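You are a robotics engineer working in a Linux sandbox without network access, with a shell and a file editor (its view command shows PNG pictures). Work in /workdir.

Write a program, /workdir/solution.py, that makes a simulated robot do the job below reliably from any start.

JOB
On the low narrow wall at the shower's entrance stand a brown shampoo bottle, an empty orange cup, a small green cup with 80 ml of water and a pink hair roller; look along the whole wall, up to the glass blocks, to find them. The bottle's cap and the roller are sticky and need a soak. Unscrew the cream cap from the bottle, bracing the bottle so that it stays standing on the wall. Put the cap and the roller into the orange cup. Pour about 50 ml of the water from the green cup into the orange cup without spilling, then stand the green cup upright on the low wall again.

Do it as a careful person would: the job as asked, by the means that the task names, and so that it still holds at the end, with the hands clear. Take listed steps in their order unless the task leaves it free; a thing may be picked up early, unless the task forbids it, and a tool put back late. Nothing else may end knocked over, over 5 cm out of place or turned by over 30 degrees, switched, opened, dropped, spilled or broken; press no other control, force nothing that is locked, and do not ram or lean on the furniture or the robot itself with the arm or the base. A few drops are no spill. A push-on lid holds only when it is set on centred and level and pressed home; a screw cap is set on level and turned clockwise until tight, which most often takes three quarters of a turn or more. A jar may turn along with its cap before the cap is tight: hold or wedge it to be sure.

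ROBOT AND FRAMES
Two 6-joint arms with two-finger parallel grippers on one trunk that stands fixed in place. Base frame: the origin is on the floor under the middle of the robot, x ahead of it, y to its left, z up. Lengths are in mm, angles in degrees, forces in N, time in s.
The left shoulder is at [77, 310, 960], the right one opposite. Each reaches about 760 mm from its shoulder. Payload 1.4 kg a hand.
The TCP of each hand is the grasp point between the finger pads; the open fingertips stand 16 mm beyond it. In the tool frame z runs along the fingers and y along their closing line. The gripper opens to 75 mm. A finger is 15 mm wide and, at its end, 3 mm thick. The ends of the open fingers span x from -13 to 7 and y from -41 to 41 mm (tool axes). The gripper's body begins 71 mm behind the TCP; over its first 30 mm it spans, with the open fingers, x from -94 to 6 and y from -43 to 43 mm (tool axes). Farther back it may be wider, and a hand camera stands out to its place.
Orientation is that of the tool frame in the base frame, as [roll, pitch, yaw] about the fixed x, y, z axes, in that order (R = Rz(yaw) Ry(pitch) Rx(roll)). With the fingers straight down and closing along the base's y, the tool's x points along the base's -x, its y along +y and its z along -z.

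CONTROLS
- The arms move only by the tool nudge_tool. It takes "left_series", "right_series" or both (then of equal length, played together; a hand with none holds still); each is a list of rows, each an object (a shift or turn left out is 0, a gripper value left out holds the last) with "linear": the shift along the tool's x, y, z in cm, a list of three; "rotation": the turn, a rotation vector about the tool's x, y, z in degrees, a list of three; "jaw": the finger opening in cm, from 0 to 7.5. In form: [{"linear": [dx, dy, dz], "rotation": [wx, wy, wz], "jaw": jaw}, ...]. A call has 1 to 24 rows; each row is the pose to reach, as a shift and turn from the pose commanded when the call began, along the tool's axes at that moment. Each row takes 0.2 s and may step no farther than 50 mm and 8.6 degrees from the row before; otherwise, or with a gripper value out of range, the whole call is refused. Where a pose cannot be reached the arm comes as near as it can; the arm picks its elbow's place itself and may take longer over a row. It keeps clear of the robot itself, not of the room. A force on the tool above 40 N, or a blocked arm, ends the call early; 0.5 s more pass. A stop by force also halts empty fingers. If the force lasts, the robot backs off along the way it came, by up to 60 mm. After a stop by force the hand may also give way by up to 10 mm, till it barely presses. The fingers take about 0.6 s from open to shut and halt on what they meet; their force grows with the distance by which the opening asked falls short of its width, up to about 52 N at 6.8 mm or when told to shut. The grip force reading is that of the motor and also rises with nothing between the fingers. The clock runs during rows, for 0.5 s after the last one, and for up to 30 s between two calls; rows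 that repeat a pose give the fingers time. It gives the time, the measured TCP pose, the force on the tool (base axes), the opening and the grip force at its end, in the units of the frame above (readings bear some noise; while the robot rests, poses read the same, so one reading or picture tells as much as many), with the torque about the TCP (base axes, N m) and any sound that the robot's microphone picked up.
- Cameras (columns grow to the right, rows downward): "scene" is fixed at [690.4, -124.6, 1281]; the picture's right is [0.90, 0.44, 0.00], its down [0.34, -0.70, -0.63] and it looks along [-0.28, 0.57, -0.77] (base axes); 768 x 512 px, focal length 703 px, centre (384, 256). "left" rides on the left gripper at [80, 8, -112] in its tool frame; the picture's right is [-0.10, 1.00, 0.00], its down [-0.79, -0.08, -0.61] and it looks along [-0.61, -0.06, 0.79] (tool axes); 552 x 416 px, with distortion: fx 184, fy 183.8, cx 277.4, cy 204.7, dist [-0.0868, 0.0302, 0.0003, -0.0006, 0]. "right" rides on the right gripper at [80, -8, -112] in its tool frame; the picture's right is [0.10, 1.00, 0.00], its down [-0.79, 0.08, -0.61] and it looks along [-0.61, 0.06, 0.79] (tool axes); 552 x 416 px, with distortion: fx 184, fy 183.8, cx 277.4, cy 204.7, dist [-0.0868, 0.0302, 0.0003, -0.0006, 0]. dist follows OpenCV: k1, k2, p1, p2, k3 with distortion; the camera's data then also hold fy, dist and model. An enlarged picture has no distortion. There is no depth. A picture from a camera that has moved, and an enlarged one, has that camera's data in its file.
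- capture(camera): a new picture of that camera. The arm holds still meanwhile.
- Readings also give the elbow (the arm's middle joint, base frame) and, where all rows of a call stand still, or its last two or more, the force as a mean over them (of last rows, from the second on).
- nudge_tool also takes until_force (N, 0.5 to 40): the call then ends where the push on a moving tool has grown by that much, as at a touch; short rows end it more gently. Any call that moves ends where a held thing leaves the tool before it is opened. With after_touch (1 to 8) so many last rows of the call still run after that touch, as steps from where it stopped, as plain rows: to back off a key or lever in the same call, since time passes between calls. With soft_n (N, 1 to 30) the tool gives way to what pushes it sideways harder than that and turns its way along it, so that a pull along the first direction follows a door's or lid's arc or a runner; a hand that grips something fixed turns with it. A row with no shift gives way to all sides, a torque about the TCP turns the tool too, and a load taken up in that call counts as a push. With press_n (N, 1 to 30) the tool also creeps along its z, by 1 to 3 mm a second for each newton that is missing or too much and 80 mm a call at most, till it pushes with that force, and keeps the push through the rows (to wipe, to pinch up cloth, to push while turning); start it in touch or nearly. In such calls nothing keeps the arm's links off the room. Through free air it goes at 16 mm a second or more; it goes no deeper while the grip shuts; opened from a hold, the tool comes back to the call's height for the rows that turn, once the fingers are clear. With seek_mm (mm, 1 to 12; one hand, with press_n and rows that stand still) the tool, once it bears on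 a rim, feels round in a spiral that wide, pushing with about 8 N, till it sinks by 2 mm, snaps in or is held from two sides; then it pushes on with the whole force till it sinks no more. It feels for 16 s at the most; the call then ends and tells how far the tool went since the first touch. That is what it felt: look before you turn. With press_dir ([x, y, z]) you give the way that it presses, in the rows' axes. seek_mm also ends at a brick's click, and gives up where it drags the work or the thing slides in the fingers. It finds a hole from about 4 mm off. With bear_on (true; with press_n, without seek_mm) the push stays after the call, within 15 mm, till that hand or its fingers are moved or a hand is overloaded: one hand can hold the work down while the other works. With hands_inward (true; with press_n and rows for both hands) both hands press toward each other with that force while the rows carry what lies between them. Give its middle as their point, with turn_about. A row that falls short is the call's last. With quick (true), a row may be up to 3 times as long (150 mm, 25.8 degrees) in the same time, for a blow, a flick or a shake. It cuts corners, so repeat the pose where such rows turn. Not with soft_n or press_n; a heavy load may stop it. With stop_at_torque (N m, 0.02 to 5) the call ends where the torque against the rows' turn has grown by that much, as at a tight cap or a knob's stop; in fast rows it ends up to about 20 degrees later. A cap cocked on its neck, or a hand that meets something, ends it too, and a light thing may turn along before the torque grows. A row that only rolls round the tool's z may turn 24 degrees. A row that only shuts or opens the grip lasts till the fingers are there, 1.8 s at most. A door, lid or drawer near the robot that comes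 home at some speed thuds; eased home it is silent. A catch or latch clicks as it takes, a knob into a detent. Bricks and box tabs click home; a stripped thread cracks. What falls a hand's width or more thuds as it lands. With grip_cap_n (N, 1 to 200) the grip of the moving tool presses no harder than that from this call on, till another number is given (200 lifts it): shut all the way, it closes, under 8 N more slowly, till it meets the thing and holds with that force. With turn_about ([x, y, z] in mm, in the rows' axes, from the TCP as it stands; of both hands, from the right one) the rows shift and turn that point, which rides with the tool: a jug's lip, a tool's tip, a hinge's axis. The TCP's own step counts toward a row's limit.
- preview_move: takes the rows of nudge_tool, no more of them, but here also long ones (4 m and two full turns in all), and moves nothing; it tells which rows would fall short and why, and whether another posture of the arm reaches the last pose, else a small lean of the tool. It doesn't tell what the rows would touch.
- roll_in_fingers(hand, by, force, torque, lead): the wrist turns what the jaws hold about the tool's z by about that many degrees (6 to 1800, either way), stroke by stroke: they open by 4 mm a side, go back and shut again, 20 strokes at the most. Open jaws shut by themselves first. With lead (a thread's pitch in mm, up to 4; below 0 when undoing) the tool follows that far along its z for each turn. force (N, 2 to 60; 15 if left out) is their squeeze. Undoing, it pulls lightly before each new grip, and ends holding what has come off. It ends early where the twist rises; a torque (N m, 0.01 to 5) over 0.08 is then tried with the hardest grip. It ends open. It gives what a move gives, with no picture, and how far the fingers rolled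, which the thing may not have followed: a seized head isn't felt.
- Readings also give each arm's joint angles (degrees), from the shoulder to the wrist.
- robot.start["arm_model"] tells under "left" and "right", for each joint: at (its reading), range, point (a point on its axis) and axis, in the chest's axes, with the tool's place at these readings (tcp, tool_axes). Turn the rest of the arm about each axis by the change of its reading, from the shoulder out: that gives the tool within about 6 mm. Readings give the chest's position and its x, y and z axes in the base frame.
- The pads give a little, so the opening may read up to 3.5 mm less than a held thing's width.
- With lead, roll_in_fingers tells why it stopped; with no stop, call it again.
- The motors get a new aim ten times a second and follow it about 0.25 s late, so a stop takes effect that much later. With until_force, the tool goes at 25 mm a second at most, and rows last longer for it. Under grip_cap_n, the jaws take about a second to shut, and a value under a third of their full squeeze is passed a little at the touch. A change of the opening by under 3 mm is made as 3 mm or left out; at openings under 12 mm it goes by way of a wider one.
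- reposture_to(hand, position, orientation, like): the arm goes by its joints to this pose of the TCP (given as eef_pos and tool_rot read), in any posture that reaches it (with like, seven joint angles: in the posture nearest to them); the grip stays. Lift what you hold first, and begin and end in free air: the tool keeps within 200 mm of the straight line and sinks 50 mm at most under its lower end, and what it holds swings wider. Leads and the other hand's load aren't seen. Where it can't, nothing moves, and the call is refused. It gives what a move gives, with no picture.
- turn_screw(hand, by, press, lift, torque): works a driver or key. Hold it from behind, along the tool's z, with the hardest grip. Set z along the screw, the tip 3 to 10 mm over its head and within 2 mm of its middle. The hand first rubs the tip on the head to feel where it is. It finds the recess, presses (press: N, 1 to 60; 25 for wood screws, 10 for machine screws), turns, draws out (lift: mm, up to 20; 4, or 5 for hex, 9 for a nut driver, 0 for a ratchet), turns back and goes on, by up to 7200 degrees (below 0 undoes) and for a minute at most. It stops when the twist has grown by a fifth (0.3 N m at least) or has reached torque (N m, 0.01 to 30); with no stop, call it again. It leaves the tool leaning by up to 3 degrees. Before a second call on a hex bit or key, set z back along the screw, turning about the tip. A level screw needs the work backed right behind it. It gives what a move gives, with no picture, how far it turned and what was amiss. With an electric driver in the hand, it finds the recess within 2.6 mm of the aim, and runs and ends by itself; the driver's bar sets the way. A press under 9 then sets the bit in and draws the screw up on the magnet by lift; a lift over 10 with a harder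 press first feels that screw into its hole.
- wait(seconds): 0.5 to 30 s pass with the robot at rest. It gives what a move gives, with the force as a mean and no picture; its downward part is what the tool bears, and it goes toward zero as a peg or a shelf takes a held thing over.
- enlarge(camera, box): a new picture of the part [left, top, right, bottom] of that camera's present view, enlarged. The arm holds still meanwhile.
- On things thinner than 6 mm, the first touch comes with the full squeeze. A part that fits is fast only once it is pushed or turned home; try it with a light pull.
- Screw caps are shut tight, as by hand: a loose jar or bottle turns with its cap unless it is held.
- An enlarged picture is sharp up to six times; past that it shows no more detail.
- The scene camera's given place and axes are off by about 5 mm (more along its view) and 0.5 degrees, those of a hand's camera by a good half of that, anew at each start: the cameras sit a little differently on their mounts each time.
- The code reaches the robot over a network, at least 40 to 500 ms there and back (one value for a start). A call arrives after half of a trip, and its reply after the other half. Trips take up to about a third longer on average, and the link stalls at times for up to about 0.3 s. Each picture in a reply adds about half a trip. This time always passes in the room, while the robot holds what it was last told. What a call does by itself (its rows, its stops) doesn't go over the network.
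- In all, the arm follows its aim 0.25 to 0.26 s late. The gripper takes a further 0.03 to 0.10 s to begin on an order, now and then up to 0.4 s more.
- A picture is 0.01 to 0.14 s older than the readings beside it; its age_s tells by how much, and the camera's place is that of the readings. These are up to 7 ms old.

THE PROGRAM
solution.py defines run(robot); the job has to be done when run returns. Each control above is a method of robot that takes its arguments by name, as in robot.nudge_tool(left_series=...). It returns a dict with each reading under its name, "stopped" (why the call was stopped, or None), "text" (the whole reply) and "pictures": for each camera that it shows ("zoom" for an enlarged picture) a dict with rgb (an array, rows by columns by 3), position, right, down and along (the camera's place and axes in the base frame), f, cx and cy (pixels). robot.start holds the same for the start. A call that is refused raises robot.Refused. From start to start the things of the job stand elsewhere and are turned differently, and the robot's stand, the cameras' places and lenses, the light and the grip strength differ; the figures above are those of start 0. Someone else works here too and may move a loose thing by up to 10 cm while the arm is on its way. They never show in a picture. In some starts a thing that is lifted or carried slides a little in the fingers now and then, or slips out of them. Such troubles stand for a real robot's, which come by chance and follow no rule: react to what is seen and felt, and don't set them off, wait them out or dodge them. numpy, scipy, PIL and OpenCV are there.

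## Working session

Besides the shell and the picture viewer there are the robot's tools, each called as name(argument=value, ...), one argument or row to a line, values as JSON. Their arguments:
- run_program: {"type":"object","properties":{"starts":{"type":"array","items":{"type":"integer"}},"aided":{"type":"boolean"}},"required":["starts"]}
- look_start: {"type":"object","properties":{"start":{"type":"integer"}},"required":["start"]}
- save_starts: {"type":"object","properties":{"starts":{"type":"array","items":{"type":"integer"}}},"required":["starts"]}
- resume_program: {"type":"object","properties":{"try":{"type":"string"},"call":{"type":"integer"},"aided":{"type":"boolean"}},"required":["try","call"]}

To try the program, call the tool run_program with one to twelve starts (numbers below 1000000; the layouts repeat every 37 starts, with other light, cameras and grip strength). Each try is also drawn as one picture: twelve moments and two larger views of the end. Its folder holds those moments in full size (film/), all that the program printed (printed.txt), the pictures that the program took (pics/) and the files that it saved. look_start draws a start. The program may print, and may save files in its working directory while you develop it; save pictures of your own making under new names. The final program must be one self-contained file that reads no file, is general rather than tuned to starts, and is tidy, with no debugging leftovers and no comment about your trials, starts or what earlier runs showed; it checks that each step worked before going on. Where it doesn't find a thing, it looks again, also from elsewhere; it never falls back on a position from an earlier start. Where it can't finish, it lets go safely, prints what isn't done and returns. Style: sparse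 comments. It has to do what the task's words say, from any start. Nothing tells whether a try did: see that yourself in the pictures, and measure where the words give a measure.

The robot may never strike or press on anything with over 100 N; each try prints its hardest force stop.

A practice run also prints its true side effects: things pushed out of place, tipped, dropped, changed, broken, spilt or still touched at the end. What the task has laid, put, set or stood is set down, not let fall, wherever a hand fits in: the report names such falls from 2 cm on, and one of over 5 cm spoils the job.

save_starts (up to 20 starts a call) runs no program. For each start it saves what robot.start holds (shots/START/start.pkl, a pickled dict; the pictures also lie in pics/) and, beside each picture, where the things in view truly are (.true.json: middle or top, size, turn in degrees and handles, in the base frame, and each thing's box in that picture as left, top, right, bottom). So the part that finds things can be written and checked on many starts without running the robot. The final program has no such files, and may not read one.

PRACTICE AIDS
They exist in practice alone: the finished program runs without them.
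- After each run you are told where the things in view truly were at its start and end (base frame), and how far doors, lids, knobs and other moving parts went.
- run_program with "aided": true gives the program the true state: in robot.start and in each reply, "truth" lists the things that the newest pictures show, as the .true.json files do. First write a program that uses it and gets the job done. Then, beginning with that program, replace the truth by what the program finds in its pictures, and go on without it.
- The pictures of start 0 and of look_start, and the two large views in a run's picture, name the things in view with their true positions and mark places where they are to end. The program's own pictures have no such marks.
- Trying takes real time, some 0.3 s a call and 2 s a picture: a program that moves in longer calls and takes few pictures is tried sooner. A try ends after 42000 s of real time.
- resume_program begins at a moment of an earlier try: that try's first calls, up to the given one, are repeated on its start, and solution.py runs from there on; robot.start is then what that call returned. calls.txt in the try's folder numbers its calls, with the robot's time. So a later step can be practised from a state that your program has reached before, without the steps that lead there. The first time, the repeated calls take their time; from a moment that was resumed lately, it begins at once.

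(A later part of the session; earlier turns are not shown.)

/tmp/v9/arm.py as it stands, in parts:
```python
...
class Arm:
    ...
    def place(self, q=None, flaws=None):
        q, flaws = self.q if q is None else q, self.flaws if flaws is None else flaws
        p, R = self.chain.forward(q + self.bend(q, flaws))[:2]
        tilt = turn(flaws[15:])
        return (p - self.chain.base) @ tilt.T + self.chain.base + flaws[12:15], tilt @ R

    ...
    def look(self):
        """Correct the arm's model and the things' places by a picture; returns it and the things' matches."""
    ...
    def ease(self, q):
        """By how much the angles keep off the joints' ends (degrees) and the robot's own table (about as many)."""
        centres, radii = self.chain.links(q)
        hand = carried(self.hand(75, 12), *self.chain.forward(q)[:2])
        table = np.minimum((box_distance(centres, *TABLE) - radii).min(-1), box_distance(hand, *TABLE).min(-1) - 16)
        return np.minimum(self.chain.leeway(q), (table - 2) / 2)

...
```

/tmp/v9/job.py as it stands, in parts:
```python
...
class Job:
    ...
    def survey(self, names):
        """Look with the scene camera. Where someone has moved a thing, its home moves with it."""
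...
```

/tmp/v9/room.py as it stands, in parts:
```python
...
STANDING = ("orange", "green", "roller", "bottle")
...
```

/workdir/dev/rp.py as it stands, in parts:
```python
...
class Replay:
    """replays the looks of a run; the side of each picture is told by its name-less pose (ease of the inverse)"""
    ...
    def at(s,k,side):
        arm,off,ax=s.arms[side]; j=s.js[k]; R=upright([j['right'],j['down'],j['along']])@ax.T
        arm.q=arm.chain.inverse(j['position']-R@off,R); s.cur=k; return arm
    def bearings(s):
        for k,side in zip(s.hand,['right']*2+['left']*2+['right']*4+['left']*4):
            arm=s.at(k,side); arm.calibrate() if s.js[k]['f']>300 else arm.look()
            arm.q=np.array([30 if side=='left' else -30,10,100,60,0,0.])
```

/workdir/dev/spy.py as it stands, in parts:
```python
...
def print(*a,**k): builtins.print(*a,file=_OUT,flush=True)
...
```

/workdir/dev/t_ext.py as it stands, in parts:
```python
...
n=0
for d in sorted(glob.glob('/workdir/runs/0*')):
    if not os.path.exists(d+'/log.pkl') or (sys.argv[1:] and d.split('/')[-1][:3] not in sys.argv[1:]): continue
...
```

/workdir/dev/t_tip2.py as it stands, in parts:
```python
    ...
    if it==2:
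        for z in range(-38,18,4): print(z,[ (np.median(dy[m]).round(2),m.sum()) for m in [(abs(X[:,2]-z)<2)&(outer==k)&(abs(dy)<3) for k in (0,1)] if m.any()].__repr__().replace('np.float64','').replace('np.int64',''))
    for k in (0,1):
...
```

View /tmp/a.png

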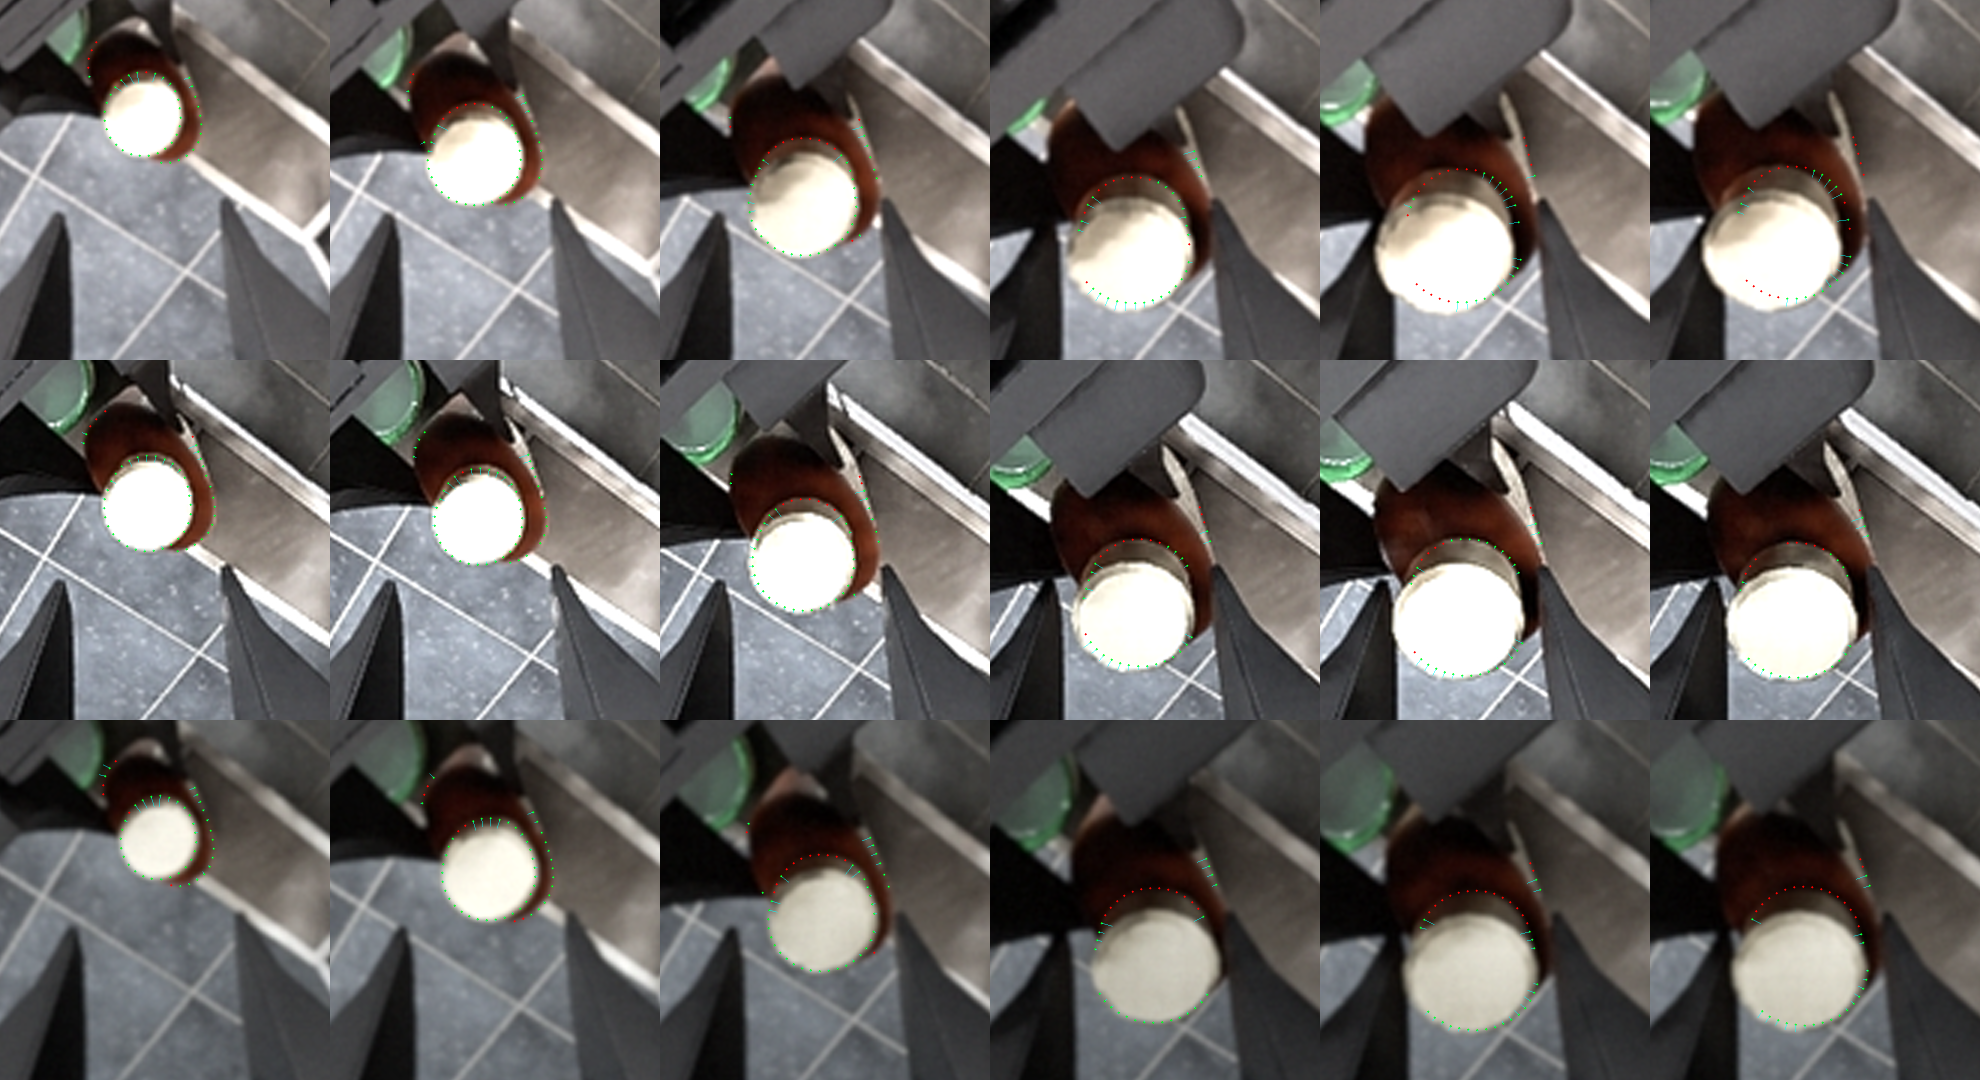

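```bash
cd /workdir/dev; sed -n 1,200p plan.py; cat ../runs/067_start302/printed.txt; sed -n 295,350p ../runs/067_start302/calls.txt | cut -c1-200
```

```text
HEADINGS = np.arange(0.0, 360, 10)
CAP_FOOT = 164.6
CAP_GRIP = 186.0
HOVER = 6.0
STEEPEN = 0.4
GAP = 11.0
PRESS = 4.5
OVERSHOOT = 6.0

# Least marks to ask of a plan, and what settling for them counts in shifts.
MARGINS = (7, 0), (3.5, 2), (0.5, 6)

# Ways to hold the bottle, the firmest first: pitch, height, and how far the grasp point stays short of its axis.
STANCES = ((10, 95, 14), (10, 110, 20), (15, 95, 20), (20, 80, 20), (15, 110, 22), (20, 95, 24), (15, 122, 27),
           (20, 110, 27), (20, 120, 28), (22, 126, 30), (25, 130, 31), (28, 134, 32))

# Height of the grasp point, open and shut width of the fingers, their force, the mass, and the pitches that suit.
Grip = collections.namedtuple("Grip", "height opening width force mass pitches")
PITCHES = (90, 80, 100, 70, 110, 60, 120, 50, 130, 40, 30)
GRIPS = {"orange": Grip(80, 75, 66, 12, 0.05, PITCHES), "green": Grip(32, 75, 57, 32, 0.1, PITCHES),
         "bottle": Grip(180, 52, 31, 45, 0.28, PITCHES[:-1]),
         "roller": Grip(55, 58, 37, 30, 0.02, (90, 82, 98, 74, 106)), "cap": Grip(21, 50, 31, 20, 0.0, PITCHES[:5])}
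BY_FLAT_SIDES, BY_NARROW_SIDES = Grip(135, 60, 41, 30, 0.28, PITCHES), Grip(136, 75, 68, 30, 0.28, PITCHES)

Grasp = collections.namedtuple("Grasp", "arm grip heading pitch")
Shift = collections.namedtuple("Shift", "mark grasp goal yaw lift turn_at")


def grips(thing, cap_tight, high=False):
    """Ways to take a thing: the grip, its headings, and what counts against it. A high carry wants a deep grasp."""
    ways = [(GRIPS[thing.name], HEADINGS, 0)]
    if thing.name == "green":
        ways += [(GRIPS["green"]._replace(height=z), HEADINGS, drawback) for z, drawback in ((39, 3), (46, 9))]
    if thing.name == "bottle":
        lengthwise = bearing(thing.R[:, 0]) + np.array([0, 180])
        ways = [(GRIPS["bottle"], HEADINGS, 20 * high)] * cap_tight
        for grip, headings, drawback in (BY_FLAT_SIDES, lengthwise, 1), (BY_NARROW_SIDES, lengthwise + 90, 7):
            deep = grip._replace(height=120, pitches=(120, 130, 40, 30))
            ways += [(grip, headings, drawback + 1 + 5 * high), (deep, headings, drawback)]
    return ways


def among(room, *things):
    return supposing(room, things={**room.things, **{thing.name: thing for thing in things}})


def without(room, name):
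    return supposing(room, things={key: thing for key, thing in room.things.items() if key != name})


def alone(arm):
    return supposing(arm.room, arms=[arm])


def holding(thing, arm, grip, heading, pitch):
    return supposing(arm, held=thing.into(thing.p + grip.height * UP, aim(heading, pitch)), opening=grip.width)


def backed(p, R, back, steepen=0.0):
    """A pose on the way in, that far back along the fingers, which there point down by more (degrees per mm)."""
    R = R @ turn([0, steepen * back, 0])
    return p - back * R[..., 2], R


def rate(arm, stages, opening, **spare):
    """Marks for sets of tool poses (p, R), all of which the hand has to take; below 0 they won't do."""
    angles = [arm.solve(np.broadcast_to(p, R.shape[:-1]), R) for p, R in stages]
    marks = np.min([arm.ease(q) for q in angles], 0) - 3
    ease, gap = marks.copy(), np.full(marks.shape, 18.0)
    for q in angles:
        good = marks > 0
        if good.any():
            gap[good] = np.minimum(gap[good], arm.clearance(q[good], opening, **spare) - 3)
            marks[good] = np.minimum(gap[good], 2 * ease[good])
    return np.where(marks > 0, marks + 0.1 * np.minimum(ease, 20), -1)


def rate_grasps(thing, arm, grip, headings, pitch):
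    p, R = thing.p + grip.height * UP, aim(headings, pitch)
    with among(arm.room, thing), supposing(arm, held=None), alone(arm):
        return rate(arm, [backed(p, R, back) for back in (0, 25, 55)] + [(p + 25 * UP, R)], grip.opening,
                    **{thing.name: 14}, wall=8 * (thing.name == "cap"))


def shift_poses(start, shift, yaw, turn_at):
    """Tool poses that shift a thing and turn it about the upright on the given part of the way."""
    t = np.linspace(0, 1, int(max(np.linalg.norm(shift) / 12, abs(yaw) / 5)) + 3)
    turns = Rotation.from_rotvec(ramp(t, *turn_at)[:, None] * yaw * UP, degrees=True).as_matrix()
    return start[0] + t[:, None] * shift, turns @ start[1]


def in_between(room, thing, goal):
    low, high = sorted([room.along(thing), room.along(goal)])
    return [other for other in room.things.values() if other.name != thing.name and low < room.along(other) < high]


def plan_shift(room, goal, yaws, least):
    """The best way to take a thing to its goal, as low over the wall as may be, turning it by one of the yaws."""
    thing, choices = room.things[goal.name], []
    lift = max([HOVER] + [SIZES[other.name][3] + 28 for other in in_between(room, thing, goal)])
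    for arm, (grip, headings, drawback) in itertools.product(room.arms, grips(thing, room.cap_tight, lift > HOVER)):
        headings, pitches = grid(headings, grip.pitches).T
        first = rate_grasps(thing, arm, grip, headings, pitches)
        headings, pitches, first = (values[first > least] for values in (headings, pitches, first))
        for yaw in yaws if len(first) else ():
            marks = np.minimum(first, rate_grasps(thing.moved(goal.p, yaw), arm, grip, headings + yaw, pitches))
            choices += [Shift(mark - abs(pitch - 90) / 20 - abs(yaw) / 40 - drawback, Grasp(arm, grip, heading, pitch),
                              goal, yaw, lift, None)
                        for mark, heading, pitch in zip(marks, headings, pitches) if mark > least]
    drops = np.arange(0, lift - HOVER, 15)[:, None] * UP
    for choice in sorted(choices, key=lambda choice: -choice.mark)[:25]:
        arm, grip, heading, pitch = choice.grasp
        start = thing.p + (grip.height + lift) * UP, aim(heading, pitch)
        for turn_at in (0, 1), (0.5, 1), (0, 0.5), (0.3, 0.7):
            p, R = shift_poses(start, goal.p - thing.p, choice.yaw, turn_at)
            path = arm.solve(np.vstack([p, p[0] - drops, p[-1] - drops]),
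                             np.vstack([R, R[[0, -1]].repeat(len(drops), 0)]))
            with without(room, thing.name), holding(thing, *choice.grasp), alone(arm):
                gaps = arm.clearance(path, wall=10)
            if arm.ease(path).min() > 2 and gaps.min() > min(3, gaps[0] - 0.5):
                return choice._replace(turn_at=turn_at)
    return None


def make_room(room, site, gaps, before=None, between=GAP):
    """New places that leave gaps on both sides of the site, with so many things toward the wall's free end."""
    others = sorted((thing for thing in room.things.values() if thing.name != site.name), key=room.along)
    if before is None:
        before = sum(room.along(thing) < room.along(room.things[site.name]) for thing in others)
    goals = []
    for side, row, gap in zip((-1, 1), (others[:before][::-1], others[before:]), gaps):
        edge = np.max(side * room.local(surface(site))[:, 0]) + gap
        for thing in row:
            extent = side * (room.local(surface(thing))[:, 0] - room.along(thing))
            u = edge + extent.max()
            if side * room.along(thing) > u - 4:
                break
            if u > (225 if side < 0 else 205):
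                return None
            goals.insert(0, thing.moved(room.spot(side * u, -8)))
            edge = u + extent.max() + between
    return goals


def astray(thing, home):
    return np.linalg.norm(thing.p - home.p) > 41 or abs(wrap(bearing(thing.R[:, 0]) - bearing(home.R[:, 0]))) > 23


def effort(room, homes, goals):
    """What it takes to bring things to the goals, and home again. Lifting one over another counts most."""
    total = 0
    for k, goal in enumerate(goals):
        thing = room.things[goal.name]
        with among(room, *goals[:k]):
            total += 1 + np.linalg.norm(goal.p - thing.p) / 200 + 7 * bool(in_between(room, thing, goal))
        total += astray(goal, homes.get(goal.name, goal))
    return total


def cheapest_first(choices):
    """The (least mark, goals, ...) of choices (effort, goals, ...); small margins count as more effort."""
    distinct = {(np.array([goal.p for goal in choice[1]]).tobytes(), *choice[2:]): choice for choice in choices}
    ranked = [(choice[0] + extra, least, *choice[1:]) for choice in distinct.values() for least, extra in MARGINS]
    return [choice[1:] for choice in sorted(ranked, key=lambda choice: choice[0])]


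def plan_shifts(room, goals, yaws, least):
    """Shifts to all the goals, one after the other; yaws are those of the last. None if one can't be done."""
    shifts = []
    for goal in goals:
        free = {"green": (0, -40, 40, -80, 80), "roller": (0, -40, 40)}.get(goal.name, (0,))
        with among(room, *goals[:len(shifts)]):
            shifts.append(plan_shift(room, goal, (yaws if goal is goals[-1] else None) or free, least))
        if shifts[-1] is None:
            return None
    return shifts


def plan_stroke(turner, bottle, least):
    """Sweep, pitch and first heading of a wide counter-clockwise turn that the hand can give the cap."""
    p, choices = bottle.p + CAP_GRIP * UP, []
    for pitch in 90, 100, 110, 80:
        marks = rate(turner, [backed(p, aim(HEADINGS, pitch), back) for back in (0, 30)], 42, bottle=14)
        runs = np.minimum.accumulate([np.roll(marks, -n) for n in range(13)])
        runs[:3] = 0
        worth = np.where(runs > least, np.arange(13)[:, None] + np.minimum(runs, 8), 0) - abs(pitch - 90) / 8
        steps, first = np.unravel_index(worth.argmax(), worth.shape)
        choices.append((worth.max(), 10 * steps, pitch, HEADINGS[first]))
    return max(choices)[1:]


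def brace_pose(bottle, heading, pitch, height, short):
    p = bottle.p + np.multiply.outer(height, UP) - aim(heading, 0)[..., 2] * np.asarray(short)[..., None]
    return p, aim(heading, pitch)


def plan_brace(holder, turner, bottle, headings, least):
    """A stance for holding the bottle by its flat sides while the other hand turns the cap, or None."""
    choices = np.array([(heading, *stance) for stance in STANCES for heading in headings])
    p, R = brace_pose(bottle, *choices.T)
Trouble: the bottle does not show where it was
Blocked: the left arm was stopped: stopped in row 3 (left hand): the held thing left the tool; the commanded pose is now the measured one
Trouble: the fingers did not close on the cap
Blocked: the left arm was stopped: stopped in row 3 (left hand): the held thing left the tool; the commanded pose is now the measured one
Blocked: the left arm was stopped: stopped in row 1 (left hand): the held thing left the tool; the commanded pose is now the measured one
Trouble: the fingers did not close on the cap
Not done: unscrew the cap and put it into the orange cup; put the roller into the orange cup; pour the water and stand the green cup down
295 459.4 s nudge_tool
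296 461.1 s wait
297 461.3 s enlarge
298 464.5 s nudge_tool
299 466.2 s nudge_tool
300 466.4 s preview_move
301 469.3 s nudge_tool
302 471.6 s nudge_tool
303 473.1 s nudge_tool
304 473.2 s preview_move
305 477.7 s nudge_tool
306 479.2 s preview_move
307 483.3 s nudge_tool
308 487.4 s nudge_tool
309 487.9 s preview_move
310 492.7 s nudge_tool
311 497.6 s nudge_tool
312 497.8 s enlarge
313 500.1 s nudge_tool
314 500.3 s preview_move
315 505.0 s nudge_tool
316 509.7 s nudge_tool
317 509.9 s enlarge
318 510.4 s enlarge
319 511.0 s preview_move
320 513.1 s nudge_tool
321 513.3 s enlarge
322 514.9 s nudge_tool
323 515.1 s enlarge
324 518.4 s nudge_tool
325 519.5 s nudge_tool
326 520.6 s nudge_tool
327 520.8 s enlarge
328 523.9 s nudge_tool
329 525.0 s nudge_tool
330 526.0 s nudge_tool
331 527.1 s nudge_tool
332 527.3 s enlarge
333 528.9 s nudge_tool
334 530.0 s nudge_tool
335 531.1 s nudge_tool
336 532.2 s nudge_tool
337 533.2 s nudge_tool
338 535.5 s nudge_tool
339 537.8 s nudge_tool
340 539.3 s nudge_tool
341 541.3 s preview_move
342 546.0 s nudge_tool
343 550.6 s nudge_tool
344 550.8 s enlarge
345 551.7 s enlarge
346 552.3 s preview_move
347 553.7 s nudge_tool
348 553.9 s enlarge
349 555.9 s nudge_tool
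350 556.1 s enlarge
```

```bash
cd /workdir/dev; cat mock.py t_cap2.py; for d in ../runs/0[56]*; do n=$(ls $d/pics 2>/dev/null | wc -l); echo -n "$(basename $d):$n "; done; echo; sed -n 1,134p kin.py
```

```text
from v0 import loadshot
import time,sys,pickle
for f in ['geo','vis','fit','kin','room','arm','plan']: exec(compile(open(f+'.py').read(),f+'.py','exec'))
np.set_printoptions(precision=1, suppress=True, linewidth=200)
NM={'green':'dosing cup','roller':'heated roller','orange':'rinsing cup','bottle':'shampoo bottle'}
class Rob:
    def preview_move(s,**k): return {'text':''}
def world(i,seed=None):
    s,T=loadshot(i); r=Rob(); r.start=s; room=Room(r); L=T['shower ledge']
    room.origin=np.array(L['top'],float); room.R=turn([0,0,L['yaw']+90])
    room.things={k:Thing(k,T[n]['centre'][:2]+[440],turn([0,0,T[n]['yaw']])) for k,n in NM.items()}
    left,right=Arm(r,room,'left'),Arm(r,room,'right')
    left.q=np.array([30,10,100,60,0,0.]); right.q=np.array([-30,10,100,60,0,0.])
    if seed is not None:
        g=np.random.default_rng(seed+i)
        for a in (left,right): a.flaws=a.flaws+0.5*SPREAD*g.normal(size=len(SPREAD))
    return room,left,right
from rp import *
TOP=[("cream",lathe((183.4,15.5),(185.4,14)))]
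sheet=[]
for run in sorted(glob.glob('/workdir/runs/'+sys.argv[1]))[int(sys.argv[2])::2]:
    name=run.split('/')[-1]; grip=186 if name>='065' else 182
    try: r=Replay(name); r.bearings()
    except Exception as e: print(name,'skip',e); continue
    out=[]
    for k in r.hand[12:]:
        if r.js[k]['f']>300 or not 680<r.js[k]['position'][2]<900: continue
        best=None; im=cv2.imread(r.zs[k]); hsv=cv2.cvtColor(im[188:205,268:286],cv2.COLOR_BGR2HSV).reshape(-1,3)
        if np.median(hsv[:,2])<100 or np.median(hsv[:,1])>70: continue
        for side in 'left','right':
            arm=r.at(k,side); view=arm.picture(); p,R=arm.place()
            if R[2,2]>-0.88: continue
            b=Thing('bottle',p-grip*UP,parts=TOP).into(p,R); b0=b.copy()
            (m,),_=fit(view,[b],[[8,8,8,0,0,0]],reaches=(8,5,3,2,2,1.5))
            d=b.p-b0.p
            if m.share>0.7 and arm.ease(arm.q)>-3 and (best is None or abs(d[1])<abs(best[1][1])): best=side,d,m,round(np.degrees(np.arctan2(-R[2,2],-R[2,0]))),round(p[2]),R@d
        if best: out.append(f'{k}{best[0][0]} z{best[4]} p{best[3]} ({best[1][0]:.0f},{best[1][1]:.0f},{best[1][2]:.0f})')
    print(name,' | '.join(out),flush=True)
050_start46:0 050_start52:0 050_start60:0 050_start61:0 050_start62:0 050_start64:0 050_start65:0 050_start67:0 050_start68:0 050_start69:0 050_start70:0 050_start73:0 051_start52:0 052_start52:0 053_start0:0 053_start14:0 053_start17:0 053_start18:0 053_start20:0 053_start52:0 053_start70:0 053_start79:0 053_start81:0 053_start84:0 054_start70:52 055_start102:220 055_start107:340 055_start108:64 055_start74:270 055_start86:314 055_start88:200 055_start90:248 055_start91:260 055_start92:222 055_start94:250 056_start88:8 057_start88:22 058_start88:8 059_start88:8 060_start201:226 060_start205:240 060_start222:250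 060_start227:288 060_start231:314 060_start236:204 060_start244:288 060_start251:204 060_start255:308 060_start256:244 061_start259:292 061_start260:274 061_start262:228 061_start265:422 061_start267:300 061_start270:310 061_start276:96 061_start278:252 061_start282:18 061_start287:200 061_start290:294 061_start295:314 062_start260:4 063_start260:8 064_start260:12 065_start295:12 066_start295:12 067_start276:270 067_start282:232 067_start301:288 067_start302:346 067_start303:294 067_start304:308 067_start305:312 067_start306:266 067_start307:324 067_start308:314 067_start309:314 067_start310:204 
def hand_solids(opening):
    """Convex pieces of the hand in its tool frame."""
    solids = [grid((-94, 6.5), (-43, 43), (-86, -62)), grid((-94, -72), (-12, 12), (-107, -86)),
              lathe((-192, 29), (-86, 29)) + [-44.5, 0, 0]]
    for side in (1, -1):
        for profile in ([(6.5, 16, 3), (-6.5, 16, 3), (6.5, -10, 7), (-29, -10, 7)],
                        [(6.5, -10, 7), (-29, -10, 7), (6.5, -50, 22), (-68, -50, 22)],
                        [(6.5, -50, 22), (-58, -40, 18), (-94, -52, 22), (-94, -70, 22), (6.5, -70, 22)]):
            solids.append(np.array([(x, side * (opening / 2 + k * thick), z)
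                                    for x, z, thick in profile for k in (0, 1)]))
    return solids


def finger_outlines(opening):
    """The fingers as the hand's camera sees them; a level is (z, far x, inner y, outer y)."""
    levels = (16, -6.5, 0.03, 1.82), (-12, -31, 0.48, 6.95), (-40, -58, 1.5, 18.7)
    return [("dark", np.array([(x, side * (opening / 2 + y), z)
                               for z, far, *ys in pair for x in (6.5, far) for y in ys]))
            for side in (1, -1) for pair in itertools.pairwise(levels)]


@functools.lru_cache
def hand_points(opening):
    """Points strewn over the hand's surface, with its camera."""
    points, camera = [], [grid((68, 100), (-19, 19), (-134, -101)), grid((-15, 70), (-12, 12), (-124, -114))]
    for solid in hand_solids(opening) + camera:
        hull = ConvexHull(solid)
        for corners in solid[hull.simplices]:
            n = int(np.linalg.norm(corners - np.roll(corners, 1, 0), axis=1).max() / 8) + 1
            points += [np.array([i, j, n - i - j]) @ corners / n for i in range(n + 1) for j in range(n + 1 - i)]
    points = np.array(points)
    cell = np.where(points[:, 2:] > -30, 5, 13)
    order = np.argsort(-np.linalg.norm(points - [-25, 0, -60], axis=1))
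    return points[order][np.unique(np.c_[np.floor(points / cell), cell][order], axis=0, return_index=True)[1]]


class Chain:
    """Closed-form kinematics. The angles are heading, shoulder, elbow, wrist pitch, wrist swing and roll."""

    def __init__(self, model, chest):
        at, point = model["at"], np.array(model["point"]) + chest
        axes = np.array(model["tool_axes"])
        self.base = np.r_[point[0, :2], point[1, 2]]
        self.lead = np.linalg.norm(point[1] - self.base)
        self.upper = np.linalg.norm(point[3] - point[1])
        fore = point[4] - point[3]
        self.fore = np.linalg.norm(fore)
        self.crook = at[1] + at[3] - np.degrees(np.arccos(fore[2] / self.fore))
        swing_axis = np.array(model["axis"][5])
        wrist = point[5] + swing_axis * ((point[4] - point[5]) @ swing_axis)
        self.wrist = np.linalg.norm(wrist - point[4])
        self.tool = axes @ (np.array(model["tcp"]) + chest - wrist) * [1, 0, 1]
        span = np.array(model["range"])
        self.low = np.r_[-110, span[1, 0], self.crook + 21, span[4, 0], span[5, 0] - 90, span[6, 0]]
        self.high = np.r_[110, span[1, 1], span[3, 1], span[4, 1], span[5, 1] - 90, span[6, 1]]

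    @staticmethod
    def plane(heading):
        ahead = np.stack([np.cos(heading), np.sin(heading), 0 * heading], -1)
        return ahead, np.cross(UP, ahead), lambda a: ahead * np.sin(a)[..., None] + UP * np.cos(a)[..., None]

    def forward(self, q):
        """Tool position and axes, and the joints' places and axes."""
        heading, shoulder, elbow, pitch, swing, roll = np.moveaxis(np.radians(q), -1, 0)
        ahead, left, along = self.plane(heading)
        S = self.base + self.lead * ahead
        E = S + self.upper * along(shoulder)
        K = E + self.fore * along(shoulder + elbow - np.radians(self.crook))
        d, n = along(shoulder + elbow + pitch), along(shoulder + elbow + pitch + np.pi / 2)
        W = K + self.wrist * d
        z = d * np.cos(swing)[..., None] + left * np.sin(swing)[..., None]
        x = n * np.cos(roll)[..., None] + np.cross(z, n) * np.sin(roll)[..., None]
        R = np.stack([x, np.cross(z, x), z], -1)
        places = np.stack([self.base + 0 * S, S, E, K, W, W], -2)
        return W + R @ self.tool, R, places, np.stack([UP + 0 * S, left, left, left, -n, z], -2)

    def inverse(self, p, R):
        W = p - R @ self.tool - self.base
        heading = np.arctan2(W[..., 1], W[..., 0])
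        ahead, left, along = self.plane(heading)
        x, z = R[..., 0], R[..., 2]
        dot = lambda a, b: (a * b).sum(-1)
        swing = np.arcsin(np.clip(dot(z, left), -1, 1))
        tilt = np.pi + np.arctan2(-dot(z, ahead), -z[..., 2])
        n = along(tilt + np.pi / 2)
        roll = np.arctan2(dot(x, np.cross(z, n)), dot(x, n))
        K = W - self.wrist * along(tilt) - self.lead * ahead
        cosine = (dot(K, K) - self.upper ** 2 - self.fore ** 2) / (2 * self.upper * self.fore)
        bend = np.arccos(np.clip(cosine, -1, 1))
        shoulder = np.arctan2(dot(K, ahead), K[..., 2]) - np.arctan2(
            self.fore * np.sin(bend), self.upper + self.fore * np.cos(bend))
        elbow = bend + np.radians(self.crook)
        return np.degrees(np.stack([heading, shoulder, elbow, tilt - shoulder - elbow, swing, roll], -1))

    def leeway(self, q):
        """By how many degrees the angles keep inside their ranges."""
        return np.minimum(q - self.low, self.high - q).min(-1)

    def torques(self, q, load):
        """What gravity asks of each joint (N m) with that load (kg) in the fingers."""
        p, R, places, axes = self.forward(q)
        E, K, W = (places[..., i, :] for i in (2, 3, 4))
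        masses = ((p, load, 6), (p + R @ [-40, 0, -115], 1.0, 6), (W, 0.4, 4), (K, 0.5, 3), ((E + K) / 2, 0.5, 3),
                  (E, 1.2, 2))
        levers = np.cross(axes, UP)
        return sum(9.81e-3 * mass * ((X[..., None, :] - places) * levers).sum(-1) * (np.arange(6) < joints)
                   for X, mass, joints in masses)

    def links(self, q):
        """Centres and radii of balls that fill the arm's links, as wide as the robot's own guard takes them."""
        _, _, places, axes = self.forward(q)
        S, E, K, W = (places[..., i, :] for i in (1, 2, 3, 4))
        left, back = axes[..., 1, :], -axes[..., 4, :]
        knee = E - 55 * np.cross(left, unit(K - E))
        housings = (E, 20, 40), (knee + 0.15 * (K - knee), 45, 43), (knee + 0.29 * (K - knee), 18, 34), (K, 9, 43)
        balls = [(centre + side * half * left, radius) for centre, half, radius in housings for side in (1, -1)]
        balls += [(S + k * (E - S), 39) for k in np.linspace(0.25, 0.85, 6)] + [(knee, 36)]
        balls += [(knee + k * (K - knee), 37) for k in np.linspace(0.43, 0.85, 4)]
        balls += [((K + W) / 2 - 45 * back, 33), (W - 30 * back, 37), (W - 59 * back, 39)]
        return np.stack([b[0] for b in balls], -2), np.array([b[1] for b in balls], float)


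def aim(heading, pitch, roll=0.0):
    """Tool axes with the fingers pointing toward heading, pitch degrees below level, the camera underneath."""
    angles = np.stack(np.broadcast_arrays(heading, 90.0 + np.asarray(pitch), roll), -1)
    return Rotation.from_euler("ZYZ", angles.reshape(-1, 3), degrees=True).as_matrix().reshape(
        angles.shape[:-1] + (3, 3))


def surface(thing):
    """Points over the outside of a thing."""
    rings = [points.reshape(-1, 32, 3)[:, ::2] for _, points in thing.solids()]
    return np.vstack([np.linspace(a, b, int(np.linalg.norm(b[0] - a[0]) / 12) + 2).reshape(-1, 3)
                      for ring in rings for a, b in itertools.pairwise(ring)])
```

```bash
cd /workdir/dev; cat > t_cap4.py <<'EOF'
# caches the state before the turner's approach in every saved run
from rp import *
out={}
runs=[d for d in sorted(glob.glob('/workdir/runs/0*')) if len(glob.glob(d+'/pics/*'))>150]
for run in runs[int(sys.argv[1])::2]:
    name=run.split('/')[-1]
    try: r=Replay(name); r.bearings()
    except Exception as e: print(name,'skip',repr(e)); continue
    H=[k for k in r.hand if r.js[k]['f']<300]; P=np.array([r.js[k]['position'] for k in H]); A=np.array([r.js[k]['along'] for k in H])
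    same=lambda i,j: np.linalg.norm(P[i]-P[j])<9 and np.linalg.norm(A[i]-A[j])<0.05
    i=next((i for i in range(8,len(H)-2) if 690<P[i,2]<800 and same(i,i+1) and same(i,i+2) and H[i+1]-H[i]>7),None)
    if i is None: print(name,'no strokes'); continue
    n=i
    while n+1<len(H) and same(i,n+1): n+=1
    ks,hold=H[i-3:n+1],H[i-4]
    marks={}
    for t,h in ('left','right'),('right','left'):
        a=r.at(H[i],t); b=r.at(hold,h)
        marks[t,h]=min(a.ease(a.q),b.ease(b.q),0)-np.linalg.norm((a.place()[0]-b.place()[0])[:2])/10-abs(a.place()[1][2,1])*50-abs(b.place()[1][2,1])*50
    t,h=max(marks,key=marks.get)
    for s_ in 'left','right': r.arms[s_][0].q=np.array([30 if s_=='left' else -30,10,100,60,0,0.])
    room=r.room; room.things={}; room.sighted={}
    r.cur=max(k for k in r.scene if k<H[i-7]); room.survey(STANDING)
    r.cur=min(k for k in r.scene if k>H[i-7]); room.survey([n for n in STANDING if n not in room.things])
    if 'bottle' not in room.things: print(name,'no bottle'); continue
    for k in H[i-7:i-3]:
        b=r.at(k,h); b.opening=62; b.look()
    a=r.at(H[i],t); R=a.place()[1]
    print(name,t,ks,'pitch %.0f'%np.degrees(np.arccos(-R[2,2])),list(room.things),a.place()[0]-room.things['bottle'].p,{k:round(v,1) for k,v in marks.items()},flush=True)
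    out[name]=dict(t=t,h=h,ks=ks,hold=hold,origin=room.origin,R=room.R,things={n:(x.p,x.R) for n,x in room.things.items()},
                   arms={s_:dict(flaws=r.arms[s_][0].flaws,doubt=r.arms[s_][0].doubt,mount=r.arms[s_][0].mount) for s_ in r.arms})
pickle.dump(out,open(f'cap{sys.argv[1]}.pkl','wb'))
EOF
export OMP_NUM_THREADS=1 OPENBLAS_NUM_THREADS=1; (python3 t_cap4.py 0 > /tmp/c0.txt 2>&1 &) ; python3 t_cap4.py 1 > /tmp/c1.txt 2>&1; sleep 15; sort /tmp/c0.txt /tmp/c1.txt | sed 's/np.float64//g' | cut -c1-230
```

```text
055_start102 left [133, 139, 141, 143, 155, 164, 175, 187, 196, 205, 217, 227, 236] pitch 10 ['orange', 'green', 'roller', 'bottle'] [ -0.4  -1.3 179.5] {('left', 'right'): (-2.8), ('right', 'left'): (-45.2)}
055_start107 right [290, 299, 301, 308, 317, 328, 337, 348, 357] pitch 1 ['orange', 'green', 'roller', 'bottle'] [  2.3  -1.  181.2] {('left', 'right'): (-31.0), ('right', 'left'): (-3.1)}
055_start74 left [287, 296, 302, 306, 318, 329, 343] pitch 10 ['orange', 'green', 'roller', 'bottle'] [ -0.6  -4.2 180.2] {('left', 'right'): (-3.0), ('right', 'left'): (-62.6)}
055_start86 left [271, 276, 278, 285, 299, 310, 323] pitch 10 ['orange', 'green', 'roller', 'bottle'] [ -2.8  -0.5 182.4] {('left', 'right'): (-2.9), ('right', 'left'): (-59.0)}
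055_start88 left [135, 143, 147, 152, 168, 181, 193] pitch 20 ['orange', 'green', 'roller', 'bottle'] [ -4.3   2.8 181.8] {('left', 'right'): (-3.9), ('right', 'left'): (-67.2)}
055_start90 right [199, 205, 210, 216, 231, 243, 258] pitch 10 ['orange', 'green', 'roller', 'bottle'] [  0.7  -1.5 179.6] {('left', 'right'): (-67.8), ('right', 'left'): (-2.4)}
055_start91 left [233, 238, 241, 245, 259, 271] pitch 0 ['orange', 'green', 'roller', 'bottle'] [  1.2  -4.9 181.2] {('left', 'right'): (-2.5), ('right', 'left'): (-68.3)}
055_start92 right [200, 209, 211, 217, 230, 241, 252] pitch 0 ['orange', 'green', 'roller', 'bottle'] [ -5.8  -2.2 183.9] {('left', 'right'): (-68.5), ('right', 'left'): (-1.8)}
055_start94 right [254, 259, 261, 264, 277, 291, 302] pitch 0 ['orange', 'green', 'roller', 'bottle'] [ -3.6  -1.4 183.7] {('left', 'right'): (-76.4), ('right', 'left'): (-2.1)}
060_start201 no bottle
060_start205 right [204, 211, 213, 219, 233, 245, 259] pitch 0 ['orange', 'green', 'roller', 'bottle'] [ -2.5  -0.7 180.1] {('left', 'right'): (-77.3), ('right', 'left'): (-2.0)}
060_start222 no strokes
060_start227 left [241, 246, 248, 251, 266, 276, 288] pitch 10 ['orange', 'green', 'roller', 'bottle'] [ -2.5  -6.7 179.9] {('left', 'right'): (-1.7), ('right', 'left'): (-74.3)}
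060_start231 left [300, 308, 312, 314, 327, 337, 347, 357] pitch 20 ['orange', 'green', 'roller', 'bottle'] [ -2.   -0.7 182. ] {('left', 'right'): (-3.6), ('right', 'left'): (-59.5)}
060_start236 left [148, 157, 163, 169, 184, 198, 209] pitch 10 ['orange', 'green', 'roller', 'bottle'] [ -2.9  -5.5 179.4] {('left', 'right'): (-3.8), ('right', 'left'): (-70.0)}
060_start244 left [224, 231, 233, 235, 245, 255, 268] pitch 10 ['orange', 'green', 'roller', 'bottle'] [ -2.   -5.4 182. ] {('left', 'right'): (-2.5), ('right', 'left'): (-61.2)}
060_start251 left [133, 142, 148, 154, 171, 181, 197] pitch 10 ['orange', 'green', 'roller', 'bottle'] [ -5.1  -3.  180.1] {('left', 'right'): (-2.2), ('right', 'left'): (-51.7)}
060_start255 right [318, 324, 326, 332, 348, 361] pitch 0 ['orange', 'green', 'roller', 'bottle'] [ -1.2   0.6 182.9] {('left', 'right'): (-30.6), ('right', 'left'): (-2.0)}
060_start256 left [225, 231, 233, 238, 254, 265, 275] pitch 10 ['orange', 'green', 'roller', 'bottle'] [ -0.5  -3.6 180.7] {('left', 'right'): (-1.9), ('right', 'left'): (-71.8)}
061_start259 left [314, 324, 327, 331, 344, 358] pitch 0 ['orange', 'green', 'roller', 'bottle'] [  4.1  -2.7 180. ] {('left', 'right'): (-3.0), ('right', 'left'): (-77.1)}
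061_start260 no strokes
061_start262 left [188, 195, 198, 200, 211, 223, 236] pitch 20 ['orange', 'green', 'roller', 'bottle'] [  1.5  -1.5 180.3] {('left', 'right'): (-3.8), ('right', 'left'): (-66.0)}
061_start265 left [245, 250, 252, 255, 269, 280, 292, 302] pitch 10 ['orange', 'green', 'roller', 'bottle'] [ -1.3  -3.9 178.1] {('left', 'right'): (-3.3), ('right', 'left'): (-63.2)}
061_start267 left [261, 266, 269, 276, 289, 304] pitch 10 ['orange', 'green', 'roller', 'bottle'] [ -4.8   0.  180.3] {('left', 'right'): (-3.2), ('right', 'left'): (-50.7)}
061_start270 left [274, 279, 284, 288, 300, 310, 326] pitch 20 ['orange', 'green', 'roller', 'bottle'] [ -2.1  -2.4 180. ] {('left', 'right'): (-3.4), ('right', 'left'): (-70.5)}
061_start278 left [224, 229, 232, 234, 249, 259, 271, 283] pitch 10 ['orange', 'green', 'roller', 'bottle'] [ -1.2  -6.4 179.2] {('left', 'right'): (-2.8), ('right', 'left'): (-63.5)}
061_start287 left [129, 135, 137, 144, 160, 172] pitch 10 ['orange', 'green', 'roller', 'bottle'] [ -1.1  -5.6 179.2] {('left', 'right'): (-2.4), ('right', 'left'): (-49.2)}
061_start290 left [232, 237, 239, 242, 257, 268, 279] pitch 20 ['orange', 'green', 'roller', 'bottle'] [ -2.4  -0.7 180.9] {('left', 'right'): (-3.4), ('right', 'left'): (-56.2)}
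061_start295 left [277, 284, 286, 291, 305, 315, 324, 335] pitch 20 ['orange', 'green', 'roller', 'bottle'] [ -1.6  -4.  182.6] {('left', 'right'): (-3.5), ('right', 'left'): (-56.2)}
067_start276 left [207, 216, 218, 221, 238, 254] pitch 0 ['orange', 'green', 'roller', 'bottle'] [ -0.5  -4.7 186. ] {('left', 'right'): (-2.6), ('right', 'left'): (-56.0)}
067_start282 left [208, 213, 215, 220, 237, 249] pitch 20 ['orange', 'roller', 'bottle', 'green'] [ -1.9  -0.9 186.6] {('left', 'right'): (-2.9), ('right', 'left'): (-61.1)}
067_start301 left [224, 229, 231, 237, 249, 262, 278] pitch 0 ['orange', 'green', 'roller', 'bottle'] [  0.4  -7.5 185.9] {('left', 'right'): (-1.4), ('right', 'left'): (-68.1)}
067_start302 left [300, 305, 308, 312, 324, 333] pitch 10 ['orange', 'green', 'roller', 'bottle'] [ -0.1  -2.2 176.8] {('left', 'right'): (-2.8), ('right', 'left'): (-64.6)}
067_start303 left [239, 244, 247, 254, 269, 282, 292] pitch 10 ['orange', 'green', 'roller', 'bottle'] [ -1.2  -1.7 187.2] {('left', 'right'): (-2.8), ('right', 'left'): (-57.3)}
067_start304 left [260, 268, 270, 277, 288, 299] pitch 10 ['orange', 'green', 'roller', 'bottle'] [  0.4  -2.2 184. ] {('left', 'right'): (-3.2), ('right', 'left'): (-54.4)}
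067_start305 left [275, 281, 285, 289, 302, 318, 331] pitch 20 ['orange', 'green', 'roller', 'bottle'] [ -5.   -1.6 184.9] {('left', 'right'): (-3.4), ('right', 'left'): (-65.0)}
067_start306 left [278, 286, 291, 295, 306, 316, 326] pitch 10 ['orange', 'green', 'roller', 'bottle'] [ -3.7   2.9 183.5] {('left', 'right'): (-3.2), ('right', 'left'): (-48.7)}
067_start307 left [283, 288, 290, 297, 308, 322, 335] pitch 10 ['orange', 'green', 'roller', 'bottle'] [ -1.6  -0.3 182.7] {('left', 'right'): (-3.4), ('right', 'left'): (-63.3)}
067_start308 left [264, 270, 273, 276, 291, 302, 313] pitch 10 ['orange', 'green', 'roller', 'bottle'] [ -2.   -1.4 185.6] {('left', 'right'): (-3.3), ('right', 'left'): (-57.2)}
067_start309 no strokes
067_start310 left [135, 144, 151, 154, 168, 180, 193] pitch 10 ['orange', 'green', 'roller', 'bottle'] [  0.9  -1.6 179.7] {('left', 'right'): (-3.4), ('right', 'left'): (-76.5)}
```

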